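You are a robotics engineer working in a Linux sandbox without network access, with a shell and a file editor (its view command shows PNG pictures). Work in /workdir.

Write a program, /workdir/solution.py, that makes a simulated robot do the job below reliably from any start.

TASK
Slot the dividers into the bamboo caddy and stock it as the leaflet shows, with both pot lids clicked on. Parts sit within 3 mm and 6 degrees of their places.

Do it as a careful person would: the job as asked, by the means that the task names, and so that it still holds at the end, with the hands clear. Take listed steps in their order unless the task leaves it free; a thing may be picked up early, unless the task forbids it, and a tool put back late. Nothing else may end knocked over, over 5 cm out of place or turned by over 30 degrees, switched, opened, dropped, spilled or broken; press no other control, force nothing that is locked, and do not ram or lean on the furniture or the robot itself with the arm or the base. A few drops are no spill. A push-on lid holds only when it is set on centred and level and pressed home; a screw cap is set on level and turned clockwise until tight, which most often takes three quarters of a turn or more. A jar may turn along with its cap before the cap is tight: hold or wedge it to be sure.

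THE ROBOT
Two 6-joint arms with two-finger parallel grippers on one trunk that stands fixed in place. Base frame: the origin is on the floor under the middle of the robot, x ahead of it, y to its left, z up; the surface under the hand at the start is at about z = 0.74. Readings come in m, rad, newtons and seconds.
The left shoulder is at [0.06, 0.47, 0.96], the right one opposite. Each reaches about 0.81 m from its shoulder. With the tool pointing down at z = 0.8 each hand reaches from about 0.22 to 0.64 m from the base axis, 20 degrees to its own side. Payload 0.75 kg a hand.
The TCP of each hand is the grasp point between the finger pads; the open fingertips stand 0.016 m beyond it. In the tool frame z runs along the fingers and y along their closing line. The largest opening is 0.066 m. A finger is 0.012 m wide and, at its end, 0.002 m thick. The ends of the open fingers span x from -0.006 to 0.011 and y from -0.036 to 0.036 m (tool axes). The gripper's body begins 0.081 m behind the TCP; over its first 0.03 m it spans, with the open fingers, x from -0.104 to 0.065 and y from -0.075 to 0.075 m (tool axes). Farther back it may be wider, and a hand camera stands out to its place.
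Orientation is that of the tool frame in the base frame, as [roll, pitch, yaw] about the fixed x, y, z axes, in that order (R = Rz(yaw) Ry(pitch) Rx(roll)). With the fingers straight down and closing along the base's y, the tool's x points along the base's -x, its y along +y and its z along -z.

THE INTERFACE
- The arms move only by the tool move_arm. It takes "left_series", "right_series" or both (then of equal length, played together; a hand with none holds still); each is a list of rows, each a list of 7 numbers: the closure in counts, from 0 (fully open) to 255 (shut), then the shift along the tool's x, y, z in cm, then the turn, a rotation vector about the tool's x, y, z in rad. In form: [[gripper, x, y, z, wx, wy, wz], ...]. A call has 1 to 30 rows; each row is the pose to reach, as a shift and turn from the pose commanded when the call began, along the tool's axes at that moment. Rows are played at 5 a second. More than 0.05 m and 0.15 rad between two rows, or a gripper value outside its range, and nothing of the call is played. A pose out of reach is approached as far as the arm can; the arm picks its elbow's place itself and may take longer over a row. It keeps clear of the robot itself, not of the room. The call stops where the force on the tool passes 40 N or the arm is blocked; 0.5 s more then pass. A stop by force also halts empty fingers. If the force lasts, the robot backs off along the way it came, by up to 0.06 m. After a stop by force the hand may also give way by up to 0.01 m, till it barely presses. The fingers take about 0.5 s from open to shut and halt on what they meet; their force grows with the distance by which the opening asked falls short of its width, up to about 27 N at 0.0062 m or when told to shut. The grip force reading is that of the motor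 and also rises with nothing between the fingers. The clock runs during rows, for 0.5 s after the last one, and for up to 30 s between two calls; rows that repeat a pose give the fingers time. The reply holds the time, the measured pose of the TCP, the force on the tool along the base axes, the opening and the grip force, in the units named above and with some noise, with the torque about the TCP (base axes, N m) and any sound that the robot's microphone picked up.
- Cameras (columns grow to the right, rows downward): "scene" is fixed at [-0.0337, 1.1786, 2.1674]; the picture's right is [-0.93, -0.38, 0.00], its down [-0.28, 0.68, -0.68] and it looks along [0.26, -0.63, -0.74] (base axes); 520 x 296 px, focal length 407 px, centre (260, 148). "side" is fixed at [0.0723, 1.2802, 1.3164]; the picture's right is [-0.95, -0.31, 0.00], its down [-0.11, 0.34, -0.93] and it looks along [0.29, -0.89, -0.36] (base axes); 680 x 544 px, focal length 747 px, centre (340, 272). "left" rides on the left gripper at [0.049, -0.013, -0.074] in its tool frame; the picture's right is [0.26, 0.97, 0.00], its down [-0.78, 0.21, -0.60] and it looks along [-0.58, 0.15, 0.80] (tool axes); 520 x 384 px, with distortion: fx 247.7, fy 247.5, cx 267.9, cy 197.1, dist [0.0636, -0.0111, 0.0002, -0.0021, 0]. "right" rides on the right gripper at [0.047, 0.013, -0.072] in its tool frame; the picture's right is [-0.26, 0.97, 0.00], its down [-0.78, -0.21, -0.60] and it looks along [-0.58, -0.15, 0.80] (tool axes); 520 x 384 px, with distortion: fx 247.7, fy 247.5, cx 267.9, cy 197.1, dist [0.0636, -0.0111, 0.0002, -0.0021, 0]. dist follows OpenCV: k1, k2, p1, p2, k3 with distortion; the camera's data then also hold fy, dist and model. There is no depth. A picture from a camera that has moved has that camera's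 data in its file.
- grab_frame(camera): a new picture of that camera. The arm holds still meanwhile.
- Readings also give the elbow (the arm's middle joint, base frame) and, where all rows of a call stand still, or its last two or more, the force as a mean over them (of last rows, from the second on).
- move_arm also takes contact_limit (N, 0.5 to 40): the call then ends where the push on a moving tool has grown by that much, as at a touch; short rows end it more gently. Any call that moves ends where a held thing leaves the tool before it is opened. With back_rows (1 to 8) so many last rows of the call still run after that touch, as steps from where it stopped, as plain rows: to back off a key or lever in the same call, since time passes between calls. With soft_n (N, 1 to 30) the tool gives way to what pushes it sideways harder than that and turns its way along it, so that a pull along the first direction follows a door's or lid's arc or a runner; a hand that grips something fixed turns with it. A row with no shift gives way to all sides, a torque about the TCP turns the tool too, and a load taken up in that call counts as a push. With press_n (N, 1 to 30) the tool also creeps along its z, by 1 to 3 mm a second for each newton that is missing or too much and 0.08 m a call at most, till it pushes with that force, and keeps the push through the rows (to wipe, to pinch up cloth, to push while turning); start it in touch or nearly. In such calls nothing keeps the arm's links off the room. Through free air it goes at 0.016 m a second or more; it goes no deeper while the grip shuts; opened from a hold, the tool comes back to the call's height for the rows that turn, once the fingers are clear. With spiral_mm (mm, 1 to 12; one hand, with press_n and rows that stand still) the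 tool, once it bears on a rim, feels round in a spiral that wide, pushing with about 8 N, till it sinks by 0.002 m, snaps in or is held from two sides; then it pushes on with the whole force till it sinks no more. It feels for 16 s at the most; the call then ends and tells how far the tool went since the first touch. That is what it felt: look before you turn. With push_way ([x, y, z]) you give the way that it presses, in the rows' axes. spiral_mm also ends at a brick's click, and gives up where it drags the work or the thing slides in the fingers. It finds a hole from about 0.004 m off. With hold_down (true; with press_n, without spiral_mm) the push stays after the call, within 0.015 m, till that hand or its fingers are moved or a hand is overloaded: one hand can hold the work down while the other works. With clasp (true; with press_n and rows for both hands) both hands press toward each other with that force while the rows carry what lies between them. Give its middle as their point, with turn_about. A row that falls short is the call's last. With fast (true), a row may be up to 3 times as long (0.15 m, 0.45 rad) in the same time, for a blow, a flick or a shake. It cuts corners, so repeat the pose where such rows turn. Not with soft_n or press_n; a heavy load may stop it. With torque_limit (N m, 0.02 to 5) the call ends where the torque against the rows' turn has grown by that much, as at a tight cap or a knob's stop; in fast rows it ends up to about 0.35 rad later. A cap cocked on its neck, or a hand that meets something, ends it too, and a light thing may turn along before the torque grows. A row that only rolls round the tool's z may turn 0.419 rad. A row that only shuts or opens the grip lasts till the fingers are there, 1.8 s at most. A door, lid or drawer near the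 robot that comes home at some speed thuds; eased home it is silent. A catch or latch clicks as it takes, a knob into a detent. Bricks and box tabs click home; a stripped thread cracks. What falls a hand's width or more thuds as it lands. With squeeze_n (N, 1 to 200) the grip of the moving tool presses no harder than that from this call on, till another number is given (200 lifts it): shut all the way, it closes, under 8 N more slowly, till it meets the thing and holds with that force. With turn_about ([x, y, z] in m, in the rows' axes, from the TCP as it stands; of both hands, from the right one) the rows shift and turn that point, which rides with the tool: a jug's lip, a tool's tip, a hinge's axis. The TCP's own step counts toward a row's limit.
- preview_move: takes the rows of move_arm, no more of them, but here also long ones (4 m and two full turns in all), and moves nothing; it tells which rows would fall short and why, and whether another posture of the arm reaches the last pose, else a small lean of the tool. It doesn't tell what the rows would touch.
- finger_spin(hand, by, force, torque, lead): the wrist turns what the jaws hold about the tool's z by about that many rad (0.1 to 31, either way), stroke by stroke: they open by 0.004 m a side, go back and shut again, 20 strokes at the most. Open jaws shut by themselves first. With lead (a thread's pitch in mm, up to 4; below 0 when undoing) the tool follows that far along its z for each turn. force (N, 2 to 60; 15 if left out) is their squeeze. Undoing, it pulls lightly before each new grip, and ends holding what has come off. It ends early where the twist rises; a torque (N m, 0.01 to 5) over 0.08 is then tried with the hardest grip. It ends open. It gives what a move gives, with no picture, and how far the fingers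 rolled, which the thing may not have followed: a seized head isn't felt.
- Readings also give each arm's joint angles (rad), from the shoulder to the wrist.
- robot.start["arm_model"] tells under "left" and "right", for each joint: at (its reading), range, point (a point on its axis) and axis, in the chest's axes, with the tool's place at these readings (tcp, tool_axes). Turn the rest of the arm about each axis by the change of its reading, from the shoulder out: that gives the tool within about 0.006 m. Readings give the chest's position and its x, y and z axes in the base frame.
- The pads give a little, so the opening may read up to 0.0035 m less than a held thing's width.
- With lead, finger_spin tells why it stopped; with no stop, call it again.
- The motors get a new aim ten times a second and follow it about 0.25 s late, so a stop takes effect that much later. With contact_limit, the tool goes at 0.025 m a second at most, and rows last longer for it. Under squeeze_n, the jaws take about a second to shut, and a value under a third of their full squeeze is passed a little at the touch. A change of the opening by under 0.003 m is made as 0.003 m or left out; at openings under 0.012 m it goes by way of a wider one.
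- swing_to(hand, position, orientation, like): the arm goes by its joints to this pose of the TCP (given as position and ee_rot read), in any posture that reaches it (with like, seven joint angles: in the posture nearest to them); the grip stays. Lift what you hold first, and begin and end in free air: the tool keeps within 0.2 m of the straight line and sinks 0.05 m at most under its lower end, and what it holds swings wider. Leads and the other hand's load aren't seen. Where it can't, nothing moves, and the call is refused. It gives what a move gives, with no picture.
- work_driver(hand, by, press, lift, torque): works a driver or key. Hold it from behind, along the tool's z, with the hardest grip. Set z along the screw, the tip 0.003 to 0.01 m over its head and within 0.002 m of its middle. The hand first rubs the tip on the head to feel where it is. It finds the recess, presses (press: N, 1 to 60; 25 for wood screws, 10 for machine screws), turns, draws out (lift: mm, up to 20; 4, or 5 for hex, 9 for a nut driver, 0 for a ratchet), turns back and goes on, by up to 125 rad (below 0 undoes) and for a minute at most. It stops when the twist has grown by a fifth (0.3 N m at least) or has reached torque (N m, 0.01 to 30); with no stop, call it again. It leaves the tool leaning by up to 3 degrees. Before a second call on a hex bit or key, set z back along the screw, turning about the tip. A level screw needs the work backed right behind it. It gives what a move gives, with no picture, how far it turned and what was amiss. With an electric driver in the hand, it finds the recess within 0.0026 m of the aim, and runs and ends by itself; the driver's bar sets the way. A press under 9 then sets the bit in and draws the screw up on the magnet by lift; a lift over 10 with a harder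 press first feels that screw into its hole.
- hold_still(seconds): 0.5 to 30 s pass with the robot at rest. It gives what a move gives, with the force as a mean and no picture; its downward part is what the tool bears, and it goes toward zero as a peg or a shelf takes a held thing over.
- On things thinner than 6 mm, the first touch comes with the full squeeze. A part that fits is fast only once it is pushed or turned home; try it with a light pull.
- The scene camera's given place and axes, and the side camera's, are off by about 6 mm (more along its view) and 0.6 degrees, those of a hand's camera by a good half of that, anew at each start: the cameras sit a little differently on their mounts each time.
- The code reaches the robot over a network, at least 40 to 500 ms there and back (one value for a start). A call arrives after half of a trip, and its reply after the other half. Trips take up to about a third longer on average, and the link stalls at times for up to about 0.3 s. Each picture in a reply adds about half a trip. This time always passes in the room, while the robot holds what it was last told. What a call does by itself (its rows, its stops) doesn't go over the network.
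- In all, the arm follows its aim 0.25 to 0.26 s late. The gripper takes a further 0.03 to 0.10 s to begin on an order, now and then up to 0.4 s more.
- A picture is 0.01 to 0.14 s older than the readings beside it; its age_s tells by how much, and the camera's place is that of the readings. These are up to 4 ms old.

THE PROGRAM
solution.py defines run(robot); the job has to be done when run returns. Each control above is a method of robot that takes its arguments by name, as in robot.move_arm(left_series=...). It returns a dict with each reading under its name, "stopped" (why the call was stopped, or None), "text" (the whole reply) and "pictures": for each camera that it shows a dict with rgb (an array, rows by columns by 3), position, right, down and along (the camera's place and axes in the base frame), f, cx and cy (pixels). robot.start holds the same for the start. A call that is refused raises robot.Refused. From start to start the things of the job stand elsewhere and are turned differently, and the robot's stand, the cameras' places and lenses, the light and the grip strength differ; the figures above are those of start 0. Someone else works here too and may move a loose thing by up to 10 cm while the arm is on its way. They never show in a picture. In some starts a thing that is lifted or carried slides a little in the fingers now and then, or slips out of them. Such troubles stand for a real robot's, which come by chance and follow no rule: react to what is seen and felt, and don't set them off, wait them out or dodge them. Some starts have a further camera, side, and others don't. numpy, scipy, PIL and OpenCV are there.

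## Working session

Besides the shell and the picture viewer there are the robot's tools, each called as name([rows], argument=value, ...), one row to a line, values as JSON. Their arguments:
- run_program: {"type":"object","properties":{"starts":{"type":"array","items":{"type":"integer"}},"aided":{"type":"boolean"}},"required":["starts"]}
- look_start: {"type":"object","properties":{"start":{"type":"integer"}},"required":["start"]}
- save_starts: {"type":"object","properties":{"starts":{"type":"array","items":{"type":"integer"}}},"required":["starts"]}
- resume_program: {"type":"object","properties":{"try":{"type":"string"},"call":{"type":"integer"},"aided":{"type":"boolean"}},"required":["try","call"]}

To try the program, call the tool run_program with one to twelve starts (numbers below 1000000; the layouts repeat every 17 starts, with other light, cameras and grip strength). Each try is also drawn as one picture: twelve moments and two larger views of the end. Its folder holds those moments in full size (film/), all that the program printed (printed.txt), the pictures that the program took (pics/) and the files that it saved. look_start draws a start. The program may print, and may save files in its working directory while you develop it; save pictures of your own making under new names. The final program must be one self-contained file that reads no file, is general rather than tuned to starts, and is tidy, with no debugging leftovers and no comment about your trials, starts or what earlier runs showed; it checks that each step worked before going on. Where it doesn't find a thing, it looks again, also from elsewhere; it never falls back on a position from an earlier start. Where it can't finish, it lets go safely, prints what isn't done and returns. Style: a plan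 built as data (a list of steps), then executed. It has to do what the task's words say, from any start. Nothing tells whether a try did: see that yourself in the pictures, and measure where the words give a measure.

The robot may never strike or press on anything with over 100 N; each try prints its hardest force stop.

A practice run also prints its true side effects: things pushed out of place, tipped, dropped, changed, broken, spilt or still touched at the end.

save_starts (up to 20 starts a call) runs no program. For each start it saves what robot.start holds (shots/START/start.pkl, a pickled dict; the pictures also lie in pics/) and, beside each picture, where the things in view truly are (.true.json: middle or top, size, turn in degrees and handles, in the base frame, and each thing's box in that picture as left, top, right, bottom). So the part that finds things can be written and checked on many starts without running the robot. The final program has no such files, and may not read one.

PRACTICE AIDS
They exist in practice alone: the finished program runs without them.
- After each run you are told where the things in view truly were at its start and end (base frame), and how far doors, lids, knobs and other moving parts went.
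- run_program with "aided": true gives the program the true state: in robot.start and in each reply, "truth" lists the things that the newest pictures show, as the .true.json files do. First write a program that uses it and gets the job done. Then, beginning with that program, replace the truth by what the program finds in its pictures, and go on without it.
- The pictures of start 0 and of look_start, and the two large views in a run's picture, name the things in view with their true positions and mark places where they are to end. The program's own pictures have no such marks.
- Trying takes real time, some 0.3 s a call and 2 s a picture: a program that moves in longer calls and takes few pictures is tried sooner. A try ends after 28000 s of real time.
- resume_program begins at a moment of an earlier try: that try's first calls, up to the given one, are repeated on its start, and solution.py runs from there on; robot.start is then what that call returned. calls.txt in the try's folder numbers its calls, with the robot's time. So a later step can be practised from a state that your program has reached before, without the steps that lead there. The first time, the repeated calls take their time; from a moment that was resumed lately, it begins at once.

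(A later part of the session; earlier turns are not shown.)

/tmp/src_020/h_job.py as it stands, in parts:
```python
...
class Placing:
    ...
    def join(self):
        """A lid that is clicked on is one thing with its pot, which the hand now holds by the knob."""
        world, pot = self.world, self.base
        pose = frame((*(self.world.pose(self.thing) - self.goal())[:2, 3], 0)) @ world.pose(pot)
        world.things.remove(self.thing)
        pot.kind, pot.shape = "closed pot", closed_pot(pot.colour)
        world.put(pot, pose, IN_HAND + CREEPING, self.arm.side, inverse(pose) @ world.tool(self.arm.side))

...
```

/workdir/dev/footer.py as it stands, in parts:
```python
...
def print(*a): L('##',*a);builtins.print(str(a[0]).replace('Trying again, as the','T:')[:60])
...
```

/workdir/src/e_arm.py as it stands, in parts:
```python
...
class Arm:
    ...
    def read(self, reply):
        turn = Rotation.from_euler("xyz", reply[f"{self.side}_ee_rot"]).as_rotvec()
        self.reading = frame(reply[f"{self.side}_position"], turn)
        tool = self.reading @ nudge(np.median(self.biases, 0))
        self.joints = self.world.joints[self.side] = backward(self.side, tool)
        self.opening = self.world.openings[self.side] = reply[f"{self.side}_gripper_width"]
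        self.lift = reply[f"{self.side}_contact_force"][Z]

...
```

run_program(starts=[57,47,71,60], aided=true)

```text
start 57: the program ran to its end; ended at 2023 s after 1117 calls; force stops 0; side effects: none; picture: runs/029_start57/film.png
truly, at the start (base frame, m): bamboo caddy middle [0.384, -0.047, 0.762], turned -78.0 degrees; long divider middle [0.228, 0.042, 0.764], turned -102.0 degrees; short divider middle [0.273, 0.249, 0.764], turned -86.0 degrees; short divider middle [0.313, 0.252, 0.764], turned -86.0 degrees; short divider middle [0.353, 0.254, 0.764], turned -86.0 degrees; mini shampoo middle [0.585, -0.212, 0.785], turned 41.0 degrees; mini conditioner middle [0.519, -0.111, 0.785], turned 36.0 degrees; mini shower gel middle [0.442, -0.434, 0.785], turned -176.0 degrees; mini lotion middle [0.571, -0.028, 0.785], turned 147.0 degrees; swab pot middle [0.36, 0.117, 0.769], turned 4.0 degrees; cotton pad pot middle [0.523, 0.044, 0.769], turned 121.0 degrees; shower cap box middle [0.399, -0.247, 0.77], turned 123.0 degrees; bath cube box middle [0.302, -0.291, 0.77], turned -161.0 degrees; pot lid middle [0.364, 0.364, 0.754], turned -104.0 degrees; pot lid middle [0.481, 0.255, 0.754], turned -145.0 degrees; slotted rest middle [0.228, 0.042, 0.748], turned -102.0 degrees
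truly, at the end (base frame, m): bamboo caddy middle [0.385, -0.045, 0.762], turned -78.0 degrees; long divider middle [0.386, -0.045, 0.766], turned -78.0 degrees; short divider middle [0.397, -0.095, 0.766], turned -168.0 degrees; short divider middle [0.386, -0.045, 0.766], turned -168.0 degrees; short divider middle [0.376, 0.005, 0.766], turned -168.0 degrees; mini shampoo middle [0.396, 0.035, 0.793], turned 84.0 degrees; mini conditioner middle [0.404, -0.012, 0.793], turned 46.0 degrees; mini shower gel middle [0.417, -0.065, 0.793], turned -104.0 degrees; mini lotion middle [0.425, -0.116, 0.793], turned -172.0 degrees; swab pot middle [0.346, 0.025, 0.777], turned -15.0 degrees; cotton pad pot middle [0.377, -0.124, 0.777], turned 147.0 degrees; shower cap box middle [0.355, -0.025, 0.778], turned 103.0 degrees; bath cube box middle [0.365, -0.075, 0.778], turned -168.0 degrees; pot lid middle [0.377, -0.124, 0.813], turned 178.0 degrees; pot lid middle [0.346, 0.025, 0.813], turned -162.0 degrees; slotted rest middle [0.312, 0.252, 0.748], turned -86.0 degrees
False 1.2/2.1 1.2/2.4 0.2/0.9 0.8/1.1 0.6/0.5 1.1/0.5 0.6/2.1 0.6/1.4
False 1.8/2.0 2.7/2.8 0.7/1.8 2.0/1.8 0.3/0.5 0.7/0.5 0.7/2.0 0.5/1.5
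The caddy is stocked and both lids are clicked on.
gap 13 elbow 42 calls 1117 clock 2022.7 cpu 159 wall 1477

start 47: the program ran to its end; ended at 2318 s after 1110 calls; force stops 0; side effects: none; picture: runs/029_start47/film.png
truly, at the start (base frame, m): bamboo caddy middle [0.466, -0.084, 0.762], turned 102.0 degrees; long divider middle [0.274, -0.147, 0.764], turned -71.0 degrees; short divider middle [0.375, 0.217, 0.764], turned -114.0 degrees; short divider middle [0.411, 0.201, 0.764], turned -114.0 degrees; short divider middle [0.448, 0.184, 0.764], turned -114.0 degrees; mini shampoo middle [0.587, -0.081, 0.785], turned 89.0 degrees; mini conditioner middle [0.597, -0.171, 0.785], turned -156.0 degrees; mini shower gel middle [0.411, -0.43, 0.785], turned -11.0 degrees; mini lotion middle [0.42, -0.357, 0.785], turned -35.0 degrees; swab pot middle [0.337, 0.367, 0.769], turned 126.0 degrees; cotton pad pot middle [0.637, 0.205, 0.769], turned 95.0 degrees; shower cap box middle [0.604, -0.394, 0.77], turned -68.0 degrees; bath cube box middle [0.579, -0.261, 0.77], turned 30.0 degrees; pot lid middle [0.27, -0.005, 0.754], turned -80.0 degrees; pot lid middle [0.601, 0.07, 0.754], turned -166.0 degrees; slotted rest middle [0.274, -0.147, 0.748], turned -71.0 degrees
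truly, at the end (base frame, m): bamboo caddy middle [0.471, -0.078, 0.762], turned 99.0 degrees; long divider middle [0.471, -0.078, 0.766], turned -81.0 degrees; short divider middle [0.463, -0.028, 0.766], turned -171.0 degrees; short divider middle [0.471, -0.078, 0.766], turned -171.0 degrees; short divider middle [0.479, -0.129, 0.766], turned -171.0 degrees; mini shampoo middle [0.459, -0.156, 0.793], turned 74.0 degrees; mini conditioner middle [0.45, -0.108, 0.793], turned -102.0 degrees; mini shower gel middle [0.441, -0.058, 0.793], turned -1.0 degrees; mini lotion middle [0.433, -0.007, 0.793], turned -25.0 degrees; swab pot middle [0.508, -0.149, 0.777], turned 156.0 degrees; cotton pad pot middle [0.483, 0.002, 0.777], turned 58.0 degrees; shower cap box middle [0.5, -0.099, 0.778], turned -80.0 degrees; bath cube box middle [0.492, -0.049, 0.778], turned 9.0 degrees; pot lid middle [0.483, 0.002, 0.813], turned -48.0 degrees; pot lid middle [0.508, -0.149, 0.813], turned 175.0 degrees; slotted rest middle [0.41, 0.201, 0.748], turned -113.0 degrees
False 1.7/1.7 3.1/2.8 0.1/1.6 0.8/1.4 0.6/1.4 0.2/1.0 0.6/1.8 0.6/1.6
False 1.9/1.7 0.4/0.6 0.2/1.1 0.3/0.3 0.6/0.4 0.2/0.4 0.5/0.8 0.6/0.6
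The caddy is stocked and both lids are clicked on.
gap 18 elbow 41 calls 1110 clock 2318.1 cpu 161 wall 1624

start 71: the program ran to its end; ended at 2331 s after 1078 calls; force stops 0; side effects: none; picture: runs/029_start71/film.png
truly, at the start (base frame, m): bamboo caddy middle [0.528, -0.021, 0.762], turned 81.0 degrees; long divider middle [0.314, 0.016, 0.764], turned -84.0 degrees; short divider middle [0.311, 0.238, 0.764], turned -83.0 degrees; short divider middle [0.35, 0.243, 0.764], turned -83.0 degrees; short divider middle [0.39, 0.247, 0.764], turned -83.0 degrees; mini shampoo middle [0.389, -0.202, 0.785], turned -69.0 degrees; mini conditioner middle [0.326, -0.346, 0.785], turned 145.0 degrees; mini shower gel middle [0.569, -0.222, 0.785], turned 31.0 degrees; mini lotion middle [0.451, -0.294, 0.785], turned 92.0 degrees; swab pot middle [0.487, 0.37, 0.769], turned 171.0 degrees; cotton pad pot middle [0.557, 0.192, 0.769], turned 146.0 degrees; shower cap box middle [0.369, -0.101, 0.77], turned -147.0 degrees; bath cube box middle [0.477, -0.208, 0.77], turned -46.0 degrees; pot lid middle [0.395, 0.042, 0.754], turned 18.0 degrees; pot lid middle [0.636, 0.292, 0.754], turned 52.0 degrees; slotted rest middle [0.314, 0.016, 0.748], turned -84.0 degrees
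truly, at the end (base frame, m): bamboo caddy middle [0.536, -0.022, 0.762], turned 81.0 degrees; long divider middle [0.535, -0.022, 0.766], turned -99.0 degrees; short divider middle [0.544, 0.028, 0.766], turned 171.0 degrees; short divider middle [0.535, -0.022, 0.766], turned 171.0 degrees; short divider middle [0.527, -0.072, 0.766], turned 171.0 degrees; mini shampoo middle [0.498, -0.093, 0.793], turned -93.0 degrees; mini conditioner middle [0.505, -0.04, 0.793], turned 136.0 degrees; mini shower gel middle [0.515, 0.008, 0.793], turned 35.0 degrees; mini lotion middle [0.522, 0.058, 0.793], turned 98.0 degrees; swab pot middle [0.548, -0.101, 0.777], turned 133.0 degrees; cotton pad pot middle [0.572, 0.048, 0.777], turned 123.0 degrees; shower cap box middle [0.556, -0.05, 0.778], turned 171.0 degrees; bath cube box middle [0.564, 0.001, 0.778], turned -100.0 degrees; pot lid middle [0.548, -0.101, 0.813], turned -3.0 degrees; pot lid middle [0.572, 0.048, 0.813], turned 21.0 degrees; slotted rest middle [0.348, 0.243, 0.748], turned -84.0 degrees
T: left arm was stopped: stopped in row 8 (left hand): the h
False 0.3/1.2 0.9/1.5 1.7/2.6 0.3/0.8 0.8/1.7 1.6/2.1 0.5/1.5 1.4/1.9
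False 0.5/1.2 2.5/3.7 1.7/0.9 0.3/0.8 0.8/1.7 1.6/2.1 0.5/1.5 1.6/1.9
The caddy is stocked and both lids are clicked on.
gap 6 elbow 33 calls 1078 clock 2330.9 cpu 162 wall 1628

start 60: the program ran to its end; ended at 2273 s after 1107 calls; force stops 0; side effects: none; picture: runs/029_start60/film.png
truly, at the start (base frame, m): bamboo caddy middle [0.415, 0.154, 0.762], turned -95.0 degrees; long divider middle [0.229, 0.132, 0.764], turned -87.0 degrees; short divider middle [0.268, 0.362, 0.764], turned -92.0 degrees; short divider middle [0.308, 0.361, 0.764], turned -92.0 degrees; short divider middle [0.348, 0.359, 0.764], turned -92.0 degrees; mini shampoo middle [0.388, -0.123, 0.785], turned -76.0 degrees; mini conditioner middle [0.28, -0.208, 0.785], turned -95.0 degrees; mini shower gel middle [0.325, -0.298, 0.785], turned 55.0 degrees; mini lotion middle [0.545, 0.204, 0.785], turned -46.0 degrees; swab pot middle [0.493, 0.485, 0.769], turned 117.0 degrees; cotton pad pot middle [0.279, 0.564, 0.769], turned 71.0 degrees; shower cap box middle [0.28, -0.015, 0.77], turned 128.0 degrees; bath cube box middle [0.489, -0.183, 0.77], turned -149.0 degrees; pot lid middle [0.322, 0.491, 0.754], turned -44.0 degrees; pot lid middle [0.518, 0.34, 0.754], turned -175.0 degrees; slotted rest middle [0.308, 0.361, 0.748], turned -92.0 degrees
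truly, at the end (base frame, m): bamboo caddy middle [0.416, 0.152, 0.762], turned -94.0 degrees; long divider middle [0.417, 0.152, 0.766], turned -94.0 degrees; short divider middle [0.414, 0.101, 0.766], turned 176.0 degrees; short divider middle [0.417, 0.152, 0.766], turned 176.0 degrees; short divider middle [0.42, 0.203, 0.766], turned 176.0 degrees; mini shampoo middle [0.449, 0.227, 0.793], turned -2.0 degrees; mini conditioner middle [0.444, 0.178, 0.793], turned -70.0 degrees; mini shower gel middle [0.44, 0.124, 0.793], turned 156.0 degrees; mini lotion middle [0.436, 0.073, 0.793], turned -81.0 degrees; swab pot middle [0.396, 0.229, 0.777], turned 53.0 degrees; cotton pad pot middle [0.386, 0.077, 0.777], turned -20.0 degrees; shower cap box middle [0.394, 0.18, 0.778], turned 175.0 degrees; bath cube box middle [0.391, 0.128, 0.778], turned -96.0 degrees; pot lid middle [0.386, 0.077, 0.813], turned -138.0 degrees; pot lid middle [0.396, 0.229, 0.813], turned -179.0 degrees; slotted rest middle [0.311, 0.361, 0.748], turned -92.0 degrees
False 0.8/1.8 0.6/0.2 1.1/1.2 1.1/1.1 1.1/1.2 1.4/1.1 1.6/1.1 1.2/0.7
False 0.8/2.7 1.6/2.4 1.0/0.9 1.7/1.2 1.2/2.0 1.5/2.1 1.5/1.1 1.1/0.4
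The caddy is stocked and both lids are clicked on.
gap 19 elbow 38 calls 1107 clock 2273.3 cpu 176 wall 1644
```

```bash
cd /workdir && python - <<'EOF'
import re,glob
for f in sorted(glob.glob('runs/029_*/log.txt')):
    s=open(f).read();s=s[s.index('INSPECT'):];print(f)
    for b in s.split('\nPICK ')[1:]:
        b=b.split('INSPECT')[0]
        if 'LETGO' not in b: continue
        pre,post=b.split('LETGO');pre=pre.split('PLACE')[1]
        g=lambda t:[(m[0],[float(x) for x in m[1].split()],m[2]) for m in re.findall(r'=(\d+)[^|\n]*\| rel \[([^\]]*)\].*tilt (\d+)',t)]
        A,B=g(pre),g(post)
        print('  %-22s'%b[:22],' '.join('[%s: %4.1f %4.1f z%4.1f %4.1f %4.1f t%s]'%(a[0],*a[1][:5],a[2]) for a in [A[0],A[-1]]),len(A),'->',B[-1][1][:2])
EOF
grep -n -B3 -A3 "GAP" runs/029_start71/log.txt | cut -c1-170 | head -50
```

```text
runs/029_start47/log.txt
  shampoo right tilt 0 v [98: -0.9  1.3 z-0.2 -0.2  0.3 t0] [81: -0.5  0.1 z 3.7 -0.3  0.3 t0] 2 -> [0.4, 0.2]
  shampoo right tilt 0 v [72:  0.5  2.8 z 0.2  2.2  0.2 t0] [73: -0.4 -0.6 z 3.3 -0.4  0.2 t3] 2 -> [0.0, -3.7]
  shampoo right tilt 0 v [94: -0.1 -4.2 z 0.5 -0.3  0.2 t0] [91:  0.6  0.7 z 4.0  0.3 -0.1 t1] 2 -> [0.4, 1.5]
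  conditioner right tilt [77:  0.6 -2.1 z-0.2  0.8 -0.3 t1] [79:  0.4  0.0 z 2.4  0.2 -0.0 t1] 2 -> [-0.8, -1.2]
  conditioner right tilt [74: -1.1 -1.0 z-0.3  0.0  0.0 t0] [81: -1.0 -1.0 z 3.1 -0.8  0.1 t1] 2 -> [0.2, -0.4]
  lotion left tilt 22 v  [85:  0.5  1.1 z-1.0  0.4  0.2 t0] [88: -0.6  0.2 z 4.5  0.8  0.3 t0] 2 -> [-0.0, -1.1]
  lotion left tilt 22 v  [86:  0.3 -2.4 z 0.0 -0.6 -0.4 t0] [86: -0.4  0.6 z 2.1  0.2  0.2 t0] 2 -> [0.0, 0.2]
runs/029_start57/log.txt
  shampoo left tilt 12 ^ [82:  0.5  1.0 z 5.5  0.3  0.1 t0] [82:  0.5  1.0 z 5.5  0.3  0.1 t0] 1 -> [0.6, 0.1]
  shampoo left tilt 12 ^ [87:  0.9 -0.1 z-0.2 -0.2 -0.2 t0] [82: -0.3  0.2 z 5.6 -0.2  0.0 t0] 2 -> [-0.7, -0.1]
  shampoo left tilt 12 ^ [86: -1.6  0.1 z-0.2  0.2  0.4 t0] [82:  0.1 -0.1 z 3.1 -0.4 -0.3 t1] 2 -> [1.1, -1.0]
  conditioner right tilt [73:  0.6 -0.4 z-0.4  0.0  0.3 t0] [78: -0.5 -1.0 z 2.2 -0.4  0.5 t0] 2 -> [0.5, -0.0]
  conditioner right tilt [91:  0.4 -0.5 z-0.0 -0.7  0.3 t0] [84:  0.9  0.7 z 4.1 -0.2  0.1 t1] 2 -> [1.6, 1.8]
  conditioner right tilt [80:  1.5 -0.6 z 0.2 -1.6  0.7 t1] [93: -0.6  0.5 z 4.3  0.5 -0.3 t2] 2 -> [-0.5, 2.6]
  shower gel right tilt  [43: -0.4  1.7 z-0.5  0.3  0.0 t0] [73:  0.4  0.2 z 2.4  0.1 -0.3 t1] 2 -> [0.6, -0.8]
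  shower gel right tilt  [73: -0.2 -0.8 z-0.6 -0.1  0.5 t0] [72: -0.1 -0.5 z 3.8 -0.1  0.3 t0] 2 -> [0.5, -0.8]
  shower gel right tilt  [80:  1.0  0.2 z-0.2  0.1 -0.4 t0] [90: -0.7 -0.5 z 4.2 -0.4  0.4 t0] 2 -> [-0.1, -0.5]
  lotion right tilt 0 v  [98:  2.4 -2.3 z-0.7 -1.4 -0.4 t1] [96:  0.2 -0.4 z 4.8 -0.6 -0.0 t2] 2 -> [-0.7, 3.4]
  lotion right tilt 0 v  [94: -3.9  1.9 z-0.5 -1.2  0.6 t0] [100: -0.1 -1.6 z 2.5 -0.9 -0.2 t1] 2 -> [1.7, 1.6]
  lotion right tilt 0 v  [100: -0.3  1.9 z-0.1 -0.4  0.2 t0] [89: -0.5  0.2 z 3.6 -0.4  0.0 t1] 2 -> [-2.1, 0.0]
runs/029_start60/log.txt
  shampoo left tilt 0 v  [87:  2.8 -1.6 z-0.8 -0.4 -1.5 t0] [93: -1.1  0.4 z 4.6  0.1  1.4 t2] 2 -> [-3.0, 0.6]
  shampoo left tilt 0 v  [80: -2.1  1.5 z-0.9  0.0 -0.3 t1] [76:  1.6 -0.4 z 3.4 -0.5 -0.4 t1] 2 -> [-0.4, -1.3]
  shampoo left tilt 0 v  [90: -0.9 -0.8 z-0.5  0.2  0.5 t1] [96:  1.7 -0.9 z 3.1 -0.4 -1.2 t1] 2 -> [0.9, -1.1]
  conditioner left tilt  [66:  1.1  3.5 z-0.5  1.8 -0.2 t1] [68:  0.0 11.1 z 4.2  8.6 -0.1 t1] 2 -> [-1.3, -2.4]
  conditioner left tilt  [68: -1.0  0.4 z-0.0  2.1 -0.1 t0] [71: -0.2  0.4 z 3.3  0.4  0.2 t2] 2 -> [-0.5, -3.0]
  conditioner left tilt  [71: -1.5 -3.8 z 0.1 -0.1  0.1 t0] [78:  1.0  0.9 z 3.3  0.2 -0.6 t0] 2 -> [1.1, 1.7]
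  shower gel left tilt 0 [78: -1.7  0.6 z-0.2  0.3 -0.0 t0] [83:  0.3 -0.3 z 3.2  0.3 -0.3 t0] 2 -> [0.1, -1.2]
  shower gel left tilt 0 [83:  0.3 -0.8 z-0.2  0.0 -0.3 t0] [79:  1.2  0.7 z 2.9 -0.0 -0.6 t0] 2 -> [0.6, 0.3]
  shower gel left tilt 0 [79:  1.2  0.4 z 0.1  0.1 -0.6 t0] [79:  1.0  0.6 z 3.0  0.2 -0.9 t1] 2 -> [-0.8, 0.7]
  lotion left tilt 12 ^  [77:  0.3  1.0 z 0.5 -0.6 -0.5 t0] [79:  0.5  0.5 z 2.5 -0.1 -0.2 t1] 2 -> [-0.3, 1.0]
  lotion left tilt 12 ^  [94: -0.7 -0.0 z 0.2 -0.2 -0.0 t0] [91: -0.7  1.0 z 2.9  0.3  0.1 t0] 2 -> [-0.4, 0.7]
  lotion left tilt 12 ^  [92: -1.0  1.8 z 0.3  0.6  0.6 t0] [88: -0.5  0.2 z 2.9  0.6  0.7 t1] 2 -> [0.4, -1.7]
runs/029_start71/log.txt
  conditioner right tilt [96:  0.4  1.3 z-0.6  0.4  0.3 t0] [87:  0.4 -0.1 z 4.0 -0.3 -0.1 t0] 2 -> [0.7, -0.0]
  conditioner right tilt [88:  1.8 -0.9 z-0.5 -0.5 -0.2 t0] [93: -0.6  0.1 z 2.8  0.0  0.2 t0] 2 -> [-0.9, 0.5]
  conditioner right tilt [95: -0.1  0.1 z-0.7 -0.2 -0.1 t0] [96:  0.4 -0.2 z 6.2 -0.0 -0.0 t1] 2 -> [-0.5, 2.2]
  shower gel left tilt 3 [75: -1.8  1.2 z-0.1  0.3  0.5 t0] [68:  0.7 -0.0 z 4.2 -0.0 -0.1 t1] 2 -> [1.6, -0.6]
  shower gel left tilt 3 [72:  1.4 -0.8 z-0.1  0.1  0.6 t0] [67:  0.1 -0.6 z 3.4 -0.0 -0.1 t1] 2 -> [1.1, -1.0]
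  shower gel left tilt 3 [69:  1.2 -0.8 z 0.0  0.2  0.5 t0] [65:  0.7  0.7 z 4.3  0.2 -0.0 t1] 2 -> [1.3, 0.3]
559-    fingers -> 15.1 32.9
560-PLACE pad pot caddy [76.5 -25.5 8.0] call 835
561-  look 184 r padpot=77 | rel [1.5 2.4 0.0 0.2 0.6 -14.1] hand [-1.0 -0.3 -0.2 0.5] | err [-6.9 3.4 10.7] tilt 1 z [8.0 66.0]
562:    GAP left 12 at 3 of 4
563-    reach z=12.2 [0.6 -1.0 1.0 -0.3 -0.0 -0.3] F [-15  19   2]
564:    GAP left 12 at 0 of 1
565:    GAP left 12 at 0 of 1
566:    GAP left 12 at 0 of 1
567-    trim 3
568-  look 185 r  | rel [-0.2 -0.9 4.7 -0.0 0.4 0.1] hand [-1.2 -0.3 -0.3 0.6] | err [-8.0 3.2 10.3] tilt 1 z [13.0 71.0]
569-  LETGO drop 0
570:    GAP left 7 at 0 of 2
571-    reach z=115.5 [-1.6 1.3 1.2 -0.2 -0.1 -0.3] F [ 0  0 -8]
572-  look 186 l padpot=100 | rel [0.5 -1.3 0.1 0.0 -0.0 0.1] | err [-6.5 2.4 10.8] tilt 0 z [8.0 66.0]
573-  look 187 r padpot=73 | rel [0.5 -1.3 0.1 0.0 0.0 0.1] | err [-6.6 2.5 10.8] tilt 0 z [8.0 66.0]
574:    GAP right 8 at 0 of 58
575-  look 188 l 
576-  look 189 l 
577-  look 190 l 
```

```bash
cd /workdir && cat build.sh && ./build.sh && wc -l solution.py src/*.py && awk 'length>120{print FILENAME": "FNR}' solution.py; python -m pyflakes solution.py 2>&1 | head; cat dev/ev.py
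```

```text
#!/bin/bash
cd /workdir; cat src/*.py > solution.py; for f in "$@"; do cat dev/$f.py >> solution.py; done; python -c "import ast;ast.parse(open('/workdir/solution.py').read())"
  2305 solution.py
   141 src/a_geometry.py
   164 src/b_shapes.py
   462 src/c_vision.py
   338 src/d_search.py
   165 src/e_arm.py
   401 src/f_planning.py
    41 src/g_plan.py
   593 src/h_job.py
  4610 total
python3.13: No module named pyflakes
import sys,numpy as np
# start: caddy x y yaw; 3 short x y; shampoo cond gel lotion swab pad capbox cube (x y each), box yaws
for l in sys.stdin:
    v=np.array(l.split(),float)
    if not len(v): continue
    c,yaw,S,P,B=v[1:3],np.radians(v[3]),v[4:10].reshape(3,2),v[10:26].reshape(8,2),v[26:28]
    W=np.array([(-76.5,25.5),(-25.5,25.5),(25.5,25.5),(76.5,25.5),(-76.5,-25.5),(76.5,-25.5),(-25.5,-25.5),(25.5,-25.5)])
    R=np.array([[np.cos(yaw),-np.sin(yaw)],[np.sin(yaw),np.cos(yaw)]])
    e=np.hypot(*((P-c)@R-W).T);s=(S-c)@R;s=s[np.argsort(s[:,0])]-[(-51,0),(0,0),(51,0)]
    print(int(v[0]),'div',np.hypot(*s.T).round(1),'items',e.round(1),'box yaw',(B-v[3]+45)%90-45)
```

```bash
cd /workdir && cat src/g_plan.py && sed -n 1,330p src/h_job.py
```

```text
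# ----------------------------------------------------------------- the job

@dataclass(frozen=True)
class Step:
    """Put a part (any whose name begins so) at x, y, z in mm and a yaw in degrees on its base, within so many mm."""
    part: str
    base: str
    place: tuple
    within: float = field(default=1.8, compare=False)

    @property
    def seat(self):
        return frame(np.array(self.place[:3]) * MM, (0, 0, self.place[3] * DEG))


def cell(column, row):
    """A compartment, counted from the left as seen from the plate."""
    return (column - 2.5) * PITCH, {"front": -0.5, "back": 0.5}[row] * PITCH, FLOOR, 0


TOLERANCE, LOOSELY = 3, 6
PLAN = [
    Step("long divider", "caddy", (0, 0, FLOOR, 0)),
    Step("short divider", "caddy", (-PITCH, 0, FLOOR, 90)),
    Step("short divider", "caddy", (0, 0, FLOOR, 90)),
    Step("short divider", "caddy", (PITCH, 0, FLOOR, 90)),
    Step("shampoo", "caddy", cell(1, "back")),
    Step("conditioner", "caddy", cell(2, "back")),
    Step("shower gel", "caddy", cell(3, "back")),
    Step("lotion", "caddy", cell(4, "back")),
    Step("shower cap box", "caddy", cell(2, "front")),
    Step("bath cube box", "caddy", cell(3, "front")),
    Step("swab pot", "caddy", cell(1, "front"), within=LOOSELY),
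    Step("pad pot", "caddy", cell(4, "front"), within=LOOSELY),
    # Pressing a lid home shifts its pot, so each pot is centred by the knob afterwards.
    Step("lid", "swab pot", (0, 0, RIM - PLUG, 0)),
    Step("swab pot", "caddy", cell(1, "front")),
    Step("lid", "pad pot", (0, 0, RIM - PLUG, 0)),
    Step("pad pot", "caddy", cell(4, "front")),
]
ROUNDS, TRIES, TROUBLES = 5, 24, 8
TCP = np.eye(4)
HOVER = 4 * MM
# Standard deviations in the tool's axes: of a fresh hold, of its creeping, and of a slip.
IN_HAND = np.array([1.2 * MM, 0.2 * MM, 1.2 * MM, 0.3 * DEG, 2 * DEG, 0.15 * DEG])
CREEPING = np.array([1 * MM, 0.05 * MM, 1 * MM, 0.1 * DEG, 3 * DEG, 0.05 * DEG])
SLIPPING = np.array([5 * MM, 0.1 * MM, 5 * MM, 0.2 * DEG, 10 * DEG, 0.1 * DEG])
PINCHED = spread(2, 2, 5, 5)
NUDGED = spread(1, 0, 0, 0.5)
SHOVED = spread(6, 0, 0, 4)
LET_GO = spread(1.5, 0.3, 0.1, 1.5)
IN_GROOVE = np.array([0.5 * MM, 0.3 * MM, 0.2 * MM, 0.3 * DEG, 0.1 * DEG, 0.1 * DEG])
SEARCH = np.array([(0, 0), (0, 0), (0.7, 1), (-0.7, -1), (1, -1.5), (-1, 1.5)]) * MM


def slipped_out(thing, arm):
    return arm.opening < GRIPS[thing.kind].width * MM / 2


def movable(thing):
    """What would be shifted with a thing: the rest that it stands in, or only itself."""
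    return thing.carrier if getattr(thing.carrier, "kind", None) == "rest" else thing


class Robot:
    """Both arms: how they get about, look and search."""

    def __init__(self, robot):
        self.world = World(make_things())
        self.named = {thing.name: thing for thing in self.world.things}
        self.arms = {side: Arm(robot, side, self.world) for side in SIDES}
        self.caddy, self.out, self.swings = self.named["caddy"], set(SIDES), itertools.count(50, 73)
        self.vouched = None  # a thing that a search found just where it had been missed
        self.pinched = None  # a thing that isn't held by its top, till the other hand takes it over
        self.taken_at = {}   # for each hand, its pose at the last pick
        for thing in self.world.things:
            if thing.kind == "divider":
                self.world.loosen(thing, IN_REST, np.eye(4))

    def held(self, arm):
        return next((thing for thing in self.world.things if thing.carrier == arm.side), None)

    def stock(self):
        return [thing for thing in self.world.things if thing.carrier is self.caddy and thing.kind != "divider"]

    def travel(self, arm, joints):
        points, thing = hand_points(arm.opening), self.held(arm)
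        if thing:
            points = np.concatenate([points, place(self.world.local(thing), thing.shape.skin(8 * MM))])
        self.out.add(arm.side)
        arm.follow(route(self.world, arm.side, joints, points), 0.02 if thing else 0.04)
        if not arm.anchored:
            arm.anchor()

    def park(self, side):
        if side in self.out:
            self.travel(self.arms[side], backward(side, frame((0.27, 0.5 * SIDES[side], 1.05)) @ tool_turn(0, 0)))
            self.out.remove(side)

    def rise(self, arm, height):
        arm.reach(lifted(arm.side, self.world.tool(arm.side), height), TCP, learn=False)

    def look(self, arm, *watched):
        """Take a picture and measure what it shows, the stock and the watched things even if they have jumped.

        Gives the share of edges found, for each thing in view.
        """
        world, view = self.world, arm.picture()
        edge_on = [thing for thing in world.things if thing.kind == "divider" and thing.carrier == arm.side]
        measurable = [thing for thing in world.found() if thing.kind != "leaflet" and thing not in edge_on]
        support = world.measure(view, measurable)
        for thing in support:
            if thing.carrier in SIDES and thing in watched:
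                jumps = [(size * SLIPPING, swing * DEG) for size, swing in ((1, 0), (2.5, 0), (2, 30), (2, -30))]
            else:
                jumps = [(SHOVED,)] if thing in watched or thing in self.stock() and support[thing] < SEEN else []
            for jump in jumps:
                if support[thing] < WELL_SEEN:
                    support[thing] = world.refit(view, thing, support[thing], *jump)
        return support

    def face(self, side, spots, distance, swing, pitch, lowest=0.0):
        """Aim a camera at some spots, swung aside from the way the arm reaches to them. Gives the arm, if it can."""
        arm, spots = self.arms[side], np.atleast_2d(spots)
        away = spots.mean(0) - shoulder_of(side)
        joints = viewpoint(self.world, arm, spots, distance, np.arctan2(away[Y], away[X]) + swing, pitch, lowest)
        if joints is None or self.held(arm):
            return None
        self.travel(arm, joints)
        if arm.counts:
            arm.set_fingers(FULL_OPENING)
        return arm

    def pictures(self, side, shots, lowest):
        """Pictures for a list of (spots, distance, swing, pitch)."""
        self.park(OTHER[side])
        return [arm.picture() for shot in shots if (arm := self.face(side, *shot, lowest))]

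    def idle(self):
        return [side for side in SIDES if not self.held(self.arms[side])]

    def sweep(self):
        """Pictures of the table from well above everything, from other sides each time."""
        views, swing = [], next(self.swings) * DEG
        for side in self.idle():
            spots = [np.array([x, y * SIDES[side], 0.76]) for y in (0.42, 0.12) for x in (0.32, 0.58)]
            views += self.pictures(side, [(spot, 0.38, turn, 25 * DEG) for turn, order in ((swing, 1), (-swing, -1))
                                          for spot in spots[::order]], 0.92)
        return views

    def survey(self):
        """Calibrate both arms and find everything."""
        world, views = self.world, []
        for arm in self.arms.values():
            arm.aim = backward(arm.side, along(Z, 0.03) @ forward(arm.side, arm.joints))
            arm.anchor()
        for _ in range(3):
            views += self.sweep()
            for side in SIDES:
                world.find_fingers([view for view in views if view.side == side])
            if not world.knows(self.caddy):
                views += self.find_caddy(views)
            missing = [thing for thing in world.things if thing.base is None and world.knows(self.caddy)]
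            for thing in sorted(missing, key=lambda thing: thing.kind in ("rest", "lid")):
                identify(world, thing, views, standing(world, thing, views))
            if len(world.found()) == len(world.things):
                break
        if not world.knows(self.caddy):
            raise Trouble("the caddy isn't found")
        world.mark_table()

    def find_caddy(self, views):
        """Find the leaflet and the caddy, and calibrate on the caddy from nearby. Gives the new pictures."""
        world, close = self.world, []
        for thing in (self.caddy, self.named["leaflet"]):
            guess(world, thing, views)
        if world.knows(self.caddy):
            middle = world.pose(self.caddy)[:3, 3] + (0, 0, 0.02)
            shots = [(middle, 0.22, swing * DEG, 30 * DEG) for swing in (-120, -45, 45, 120)]
            for side in reversed(SIDES):
                close += self.pictures(side, shots, 0.87)
            if not calibrate(world, self.caddy, views + close):
                self.caddy.base = None
            elif plate_ahead(world, self.caddy, views + close) < 0:
                world.turn(self.caddy, np.pi)
            guess(world, self.named["leaflet"], views + close)
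        return close

    def circle(self, pose, distance):
        """Pictures of a place from four sides, other ones each time."""
        spot = np.append(pose[:2, 3], TABLE_Z + 0.03)
        side = min(self.idle(), key=lambda side: length(spot - shoulder_of(side)))
        swings = sorted(wrap(next(self.swings) * DEG) for _ in range(4))
        return self.pictures(side, [(spot, distance, swing, 25 * DEG) for swing in swings], 0.89)

    def search(self, thing, seats):
        """Look for a thing in ever wider circles round where it was last, then all over the table."""
        world, views = self.world, []
        seats = seats + stopovers(world, thing) if thing.kind == "divider" else seats
        for distance, reach, enough in ((0.22, 0.13, 0.65), (0.33, 0.2, 0.6), (0.33, 0.28, 0.55), (None, 1.5, 0.48)):
            views += self.circle(thing.last, distance) if distance else self.sweep()
            if identify(world, thing, views, anywhere(world, thing, views, seats, reach), enough):
                self.vouched = thing if length((world.pose(thing) - thing.last)[:3, 3]) < 6 * MM else None
                return
        raise Trouble(f"the {thing.name} isn't found")

    def expect(self, thing, support):
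        """Make sure that a picture showed a thing; else it counts as lost, or the rest that it stands in does."""
        if support.get(thing, 0) < GLIMPSED and thing.carrier not in SIDES and movable(thing) is not self.vouched:
            self.world.lose(movable(thing))
            raise Trouble(f"the {thing.name} isn't where it was")

    def take(self, arm, thing, grasp, width):
        """Close in on a thing from its stand-off, looking on the way, and grip it."""
        world, over, views = self.world, functools.partial(lead_in, self.world, thing, grasp), []
        for wider, height in ((6 * MM, 0.026), (0, 0.016)):
            arm.set_fingers(width + PICK_PLAY + wider)
            world.loosen(movable(thing), NUDGED)
            self.expect(thing, self.look(arm, movable(thing)))
            views.append(arm.view)
            arm.reach(over(height), TCP)
        arm.trim(over(0.01), TCP, spread(1.5, 4, 1.5, 1.5))
        for height in (0.005, 0):
            arm.reach(over(height), TCP)
        arm.set_fingers(0, GRIPS[thing.kind].squeeze)
        if not width / 2 < arm.opening < width + 2.5 * MM:
            arm.set_fingers(width + PICK_PLAY)
            if thing.carrier not in SIDES:
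                world.lose(thing)
            raise Trouble(f"the fingers missed the {thing.name}")
        hold, self.pinched = inverse(world.pose(thing)) @ world.tool(arm.side), None
        if thing.kind == "pot" and min(mouth_on_top(world, thing, [view]) for view in views) < -0.01:
            hold, self.pinched = along(Z, thing.shape.height) @ about(X, np.pi) @ hold, thing
        world.put(thing, world.tool(arm.side) @ inverse(squared_up(thing, hold, arm.opening)), IN_HAND, arm.side, hold)

    def pick(self, thing, side, grasp, width):
        world, arm = self.world, self.arms[side]
        self.park(OTHER[side])
        self.travel(arm, world.joints_for(side, lead_in(world, thing, grasp, STAND_OFF, STAND_OFF)))
        self.take(arm, thing, grasp, width)
        self.taken_at[side] = world.tool(side)

    def hand_over(self, thing, target):
        """Pass a pinched thing to the other hand, which takes it by its top."""
        world, giver, taker = self.world, self.arms[thing.carrier], self.arms[OTHER[thing.carrier]]
        self.rise(giver, 0.02)
        self.park(taker.side)
        world.loosen(thing, PINCHED)
        self.look(giver, thing)
        cost, offer, grasp = plan_handover(world, giver.side, thing, inverse(world.local(thing)), giver.opening,
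                                           onward_costs(world, taker.side, thing, target))
        if not np.isfinite(cost):
            raise Trouble(f"the {thing.name} can't be passed on as it is held")
        self.travel(giver, world.joints_for(giver.side, offer @ inverse(world.local(thing))))
        self.travel(taker, world.joints_for(taker.side, lead_in(world, thing, grasp, STAND_OFF, WITHDRAWN)))
        world.loosen(thing, PINCHED)
        for arm in (taker, giver):
            self.look(arm, thing)
        try:
            taker.reach(lead_in(world, thing, grasp, STAND_OFF, STAND_OFF), TCP, pace=0.01)
            self.take(taker, thing, grasp, width_across(thing, grasp))
            giver.set_fingers(giver.opening + PICK_PLAY)
        finally:
            free = OTHER[thing.carrier]
            self.arms[free].reach(world.tool(free) @ along(Z, -WITHDRAWN), TCP, learn=False)

    def lay_back(self, thing):
        """Leave a thing that can't be stood up as it is held, where the hand last picked."""
        world, arm, tool = self.world, self.arms[thing.carrier], self.taken_at[thing.carrier]
        sunk = max(0, TABLE_Z - place(tool @ world.local(thing), thing.shape.corners)[:, Z].min())
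        self.park(OTHER[arm.side])
        self.travel(arm, world.joints_for(arm.side, along(Z, sunk + STAND_OFF) @ tool))
        arm.reach(along(Z, sunk + HOVER) @ tool, TCP)
        arm.set_fingers(arm.opening + PICK_PLAY)
        world.lose(thing)
        self.rise(arm, STAND_OFF)

    def recover(self, trouble):
        """Tell what went wrong, see what the hands still hold, and lift them clear."""
        print(f"Trying again, as {trouble}.")
        for arm in self.arms.values():
            if thing := self.held(arm):
                with contextlib.suppress(Trouble):
                    arm.set_fingers(0, GRIPS[thing.kind].squeeze)
                if slipped_out(thing, arm):
                    self.world.lose(thing)
            if self.world.tool(arm.side)[Z, 3] < 0.88:
                with contextlib.suppress(Trouble):
                    self.rise(arm, 0.05)

    def persist(self, action, *arguments):
        """Do something, with two more tries after trouble."""
        for _ in range(2):
            try:
                return action(*arguments)
            except Trouble as trouble:
                self.recover(trouble)
        return action(*arguments)


class Placing:
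    """Putting down a held thing at a seat on a base, or on the table, while the other hand's camera watches."""

    def __init__(self, robot, thing, base, seat):
        self.robot, self.world, self.thing, self.base, self.seat = robot, robot.world, thing, base, seat
        self.arm = self.watcher = robot.arms[thing.carrier]
        self.snug, self.snaps = bool(base) and thing.kind in ("divider", "lid"), self.arm.snaps
        self.closing = self.snug and thing.kind == "lid"
        self.entry, self.drop = 0 if base is None else base.shape.height - seat[Z, 3], 0
        half = thing.shape.high[X]
        self.limits = {"divider": np.array([1.5 * MM, 0.6 * MM, 3.5 * MM, 1.2 * DEG, 2 * MM / half, 0.6 * MM / half]),
                       "lid": spread(0.5, 3.5, 1.2, 10)}.get(thing.kind, spread(1.2, 3.5, 1.5, 1.5))

    def goal(self, height=0.0):
        return along(Z, height) @ self.world.place_on(self.base, self.seat)

    def hold(self):
        return self.world.local(self.thing)

    def miss(self):
        return step_of(inverse(self.goal()) @ self.world.pose(self.thing))

    def lower(self, height, learn=False):
        """Take the thing to a height over its seat; the hand leans to make up for what has slid in its fingers."""
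        tool, other = self.goal(height + ROOMY) @ inverse(self.hold()), OTHER[self.arm.side]
        if clearance(self.world, tool[None], hand_points(self.arm.opening), shaft(self.world, other))[0] < 8 * MM:
            self.robot.park(other)
            raise Trouble(f"the other hand was in the way of the {self.thing.name}")
        self.arm.reach(self.goal(height), self.hold(), self.limits, 3 * MM, learn)

    def foot_heights(self):
        """How high the corners of the thing's foot are above its seat."""
        corners = self.thing.shape.corners
        return place(nudge(self.miss()), corners[corners[:, Z] < 0.1 * MM])[:, Z]

    def inside(self):
        """Whether the thing's foot is past the rim of its seat."""
        miss = self.miss()
        return (self.foot_heights().max() < self.entry - (1 if self.thing.kind == "lid" else 4) * MM
                and length(miss[:2]) < 0.01 and abs(miss[5]) < 15 * DEG)

    def caged(self):
        """Whether the thing is so far in its compartment that it can only drop into place."""
        return self.base is not None and not self.snug and self.inside()

    def watch(self, *arms):
        """Measure the thing and its base anew, as either may have given way."""
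        if slipped_out(self.thing, self.arm):
            raise Trouble(f"the {self.thing.name} has slipped out of the fingers")
        below = [thing for thing in dict.fromkeys((self.robot.caddy, self.base)) if self.base]
        self.world.loosen(self.thing, CREEPING, inverse(self.hold()))
        for thing in below:
            self.world.loosen(thing, NUDGED)
        supports = [self.robot.look(arm, *below[-1:], self.thing) for arm in dict.fromkeys(arms)]
        return {thing: max(support.get(thing, 0) for support in supports) for thing in below + [self.thing]}

    def approach(self):
        """Bring the thing over its seat, unless it is in there already, and the other hand's camera beside it."""
        shape = self.thing.shape
        if not self.inside():
            self.robot.park(OTHER[self.arm.side])
            self.robot.rise(self.arm, 0.02)
            tool = self.goal(self.entry + 0.022) @ inverse(self.hold())
            self.robot.travel(self.arm, self.world.joints_for(self.arm.side, tool))
        corners = shape.middle + 0.45 * (shape.high - shape.low) * np.column_stack(combinations(*[(-1, 1)] * 3))
        spots = place(self.goal(self.entry / 2 if self.inside() else self.entry + HOVER), corners)
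        self.watcher = self.robot.face(OTHER[self.arm.side], spots, 0.19, 0, 45 * DEG) or self.arm
        # Deep in a compartment's shade, the holding hand's own camera would misjudge the thing's foot.
        support = self.watch(self.watcher if self.caged() else self.arm, self.watcher)
        if self.base:
```

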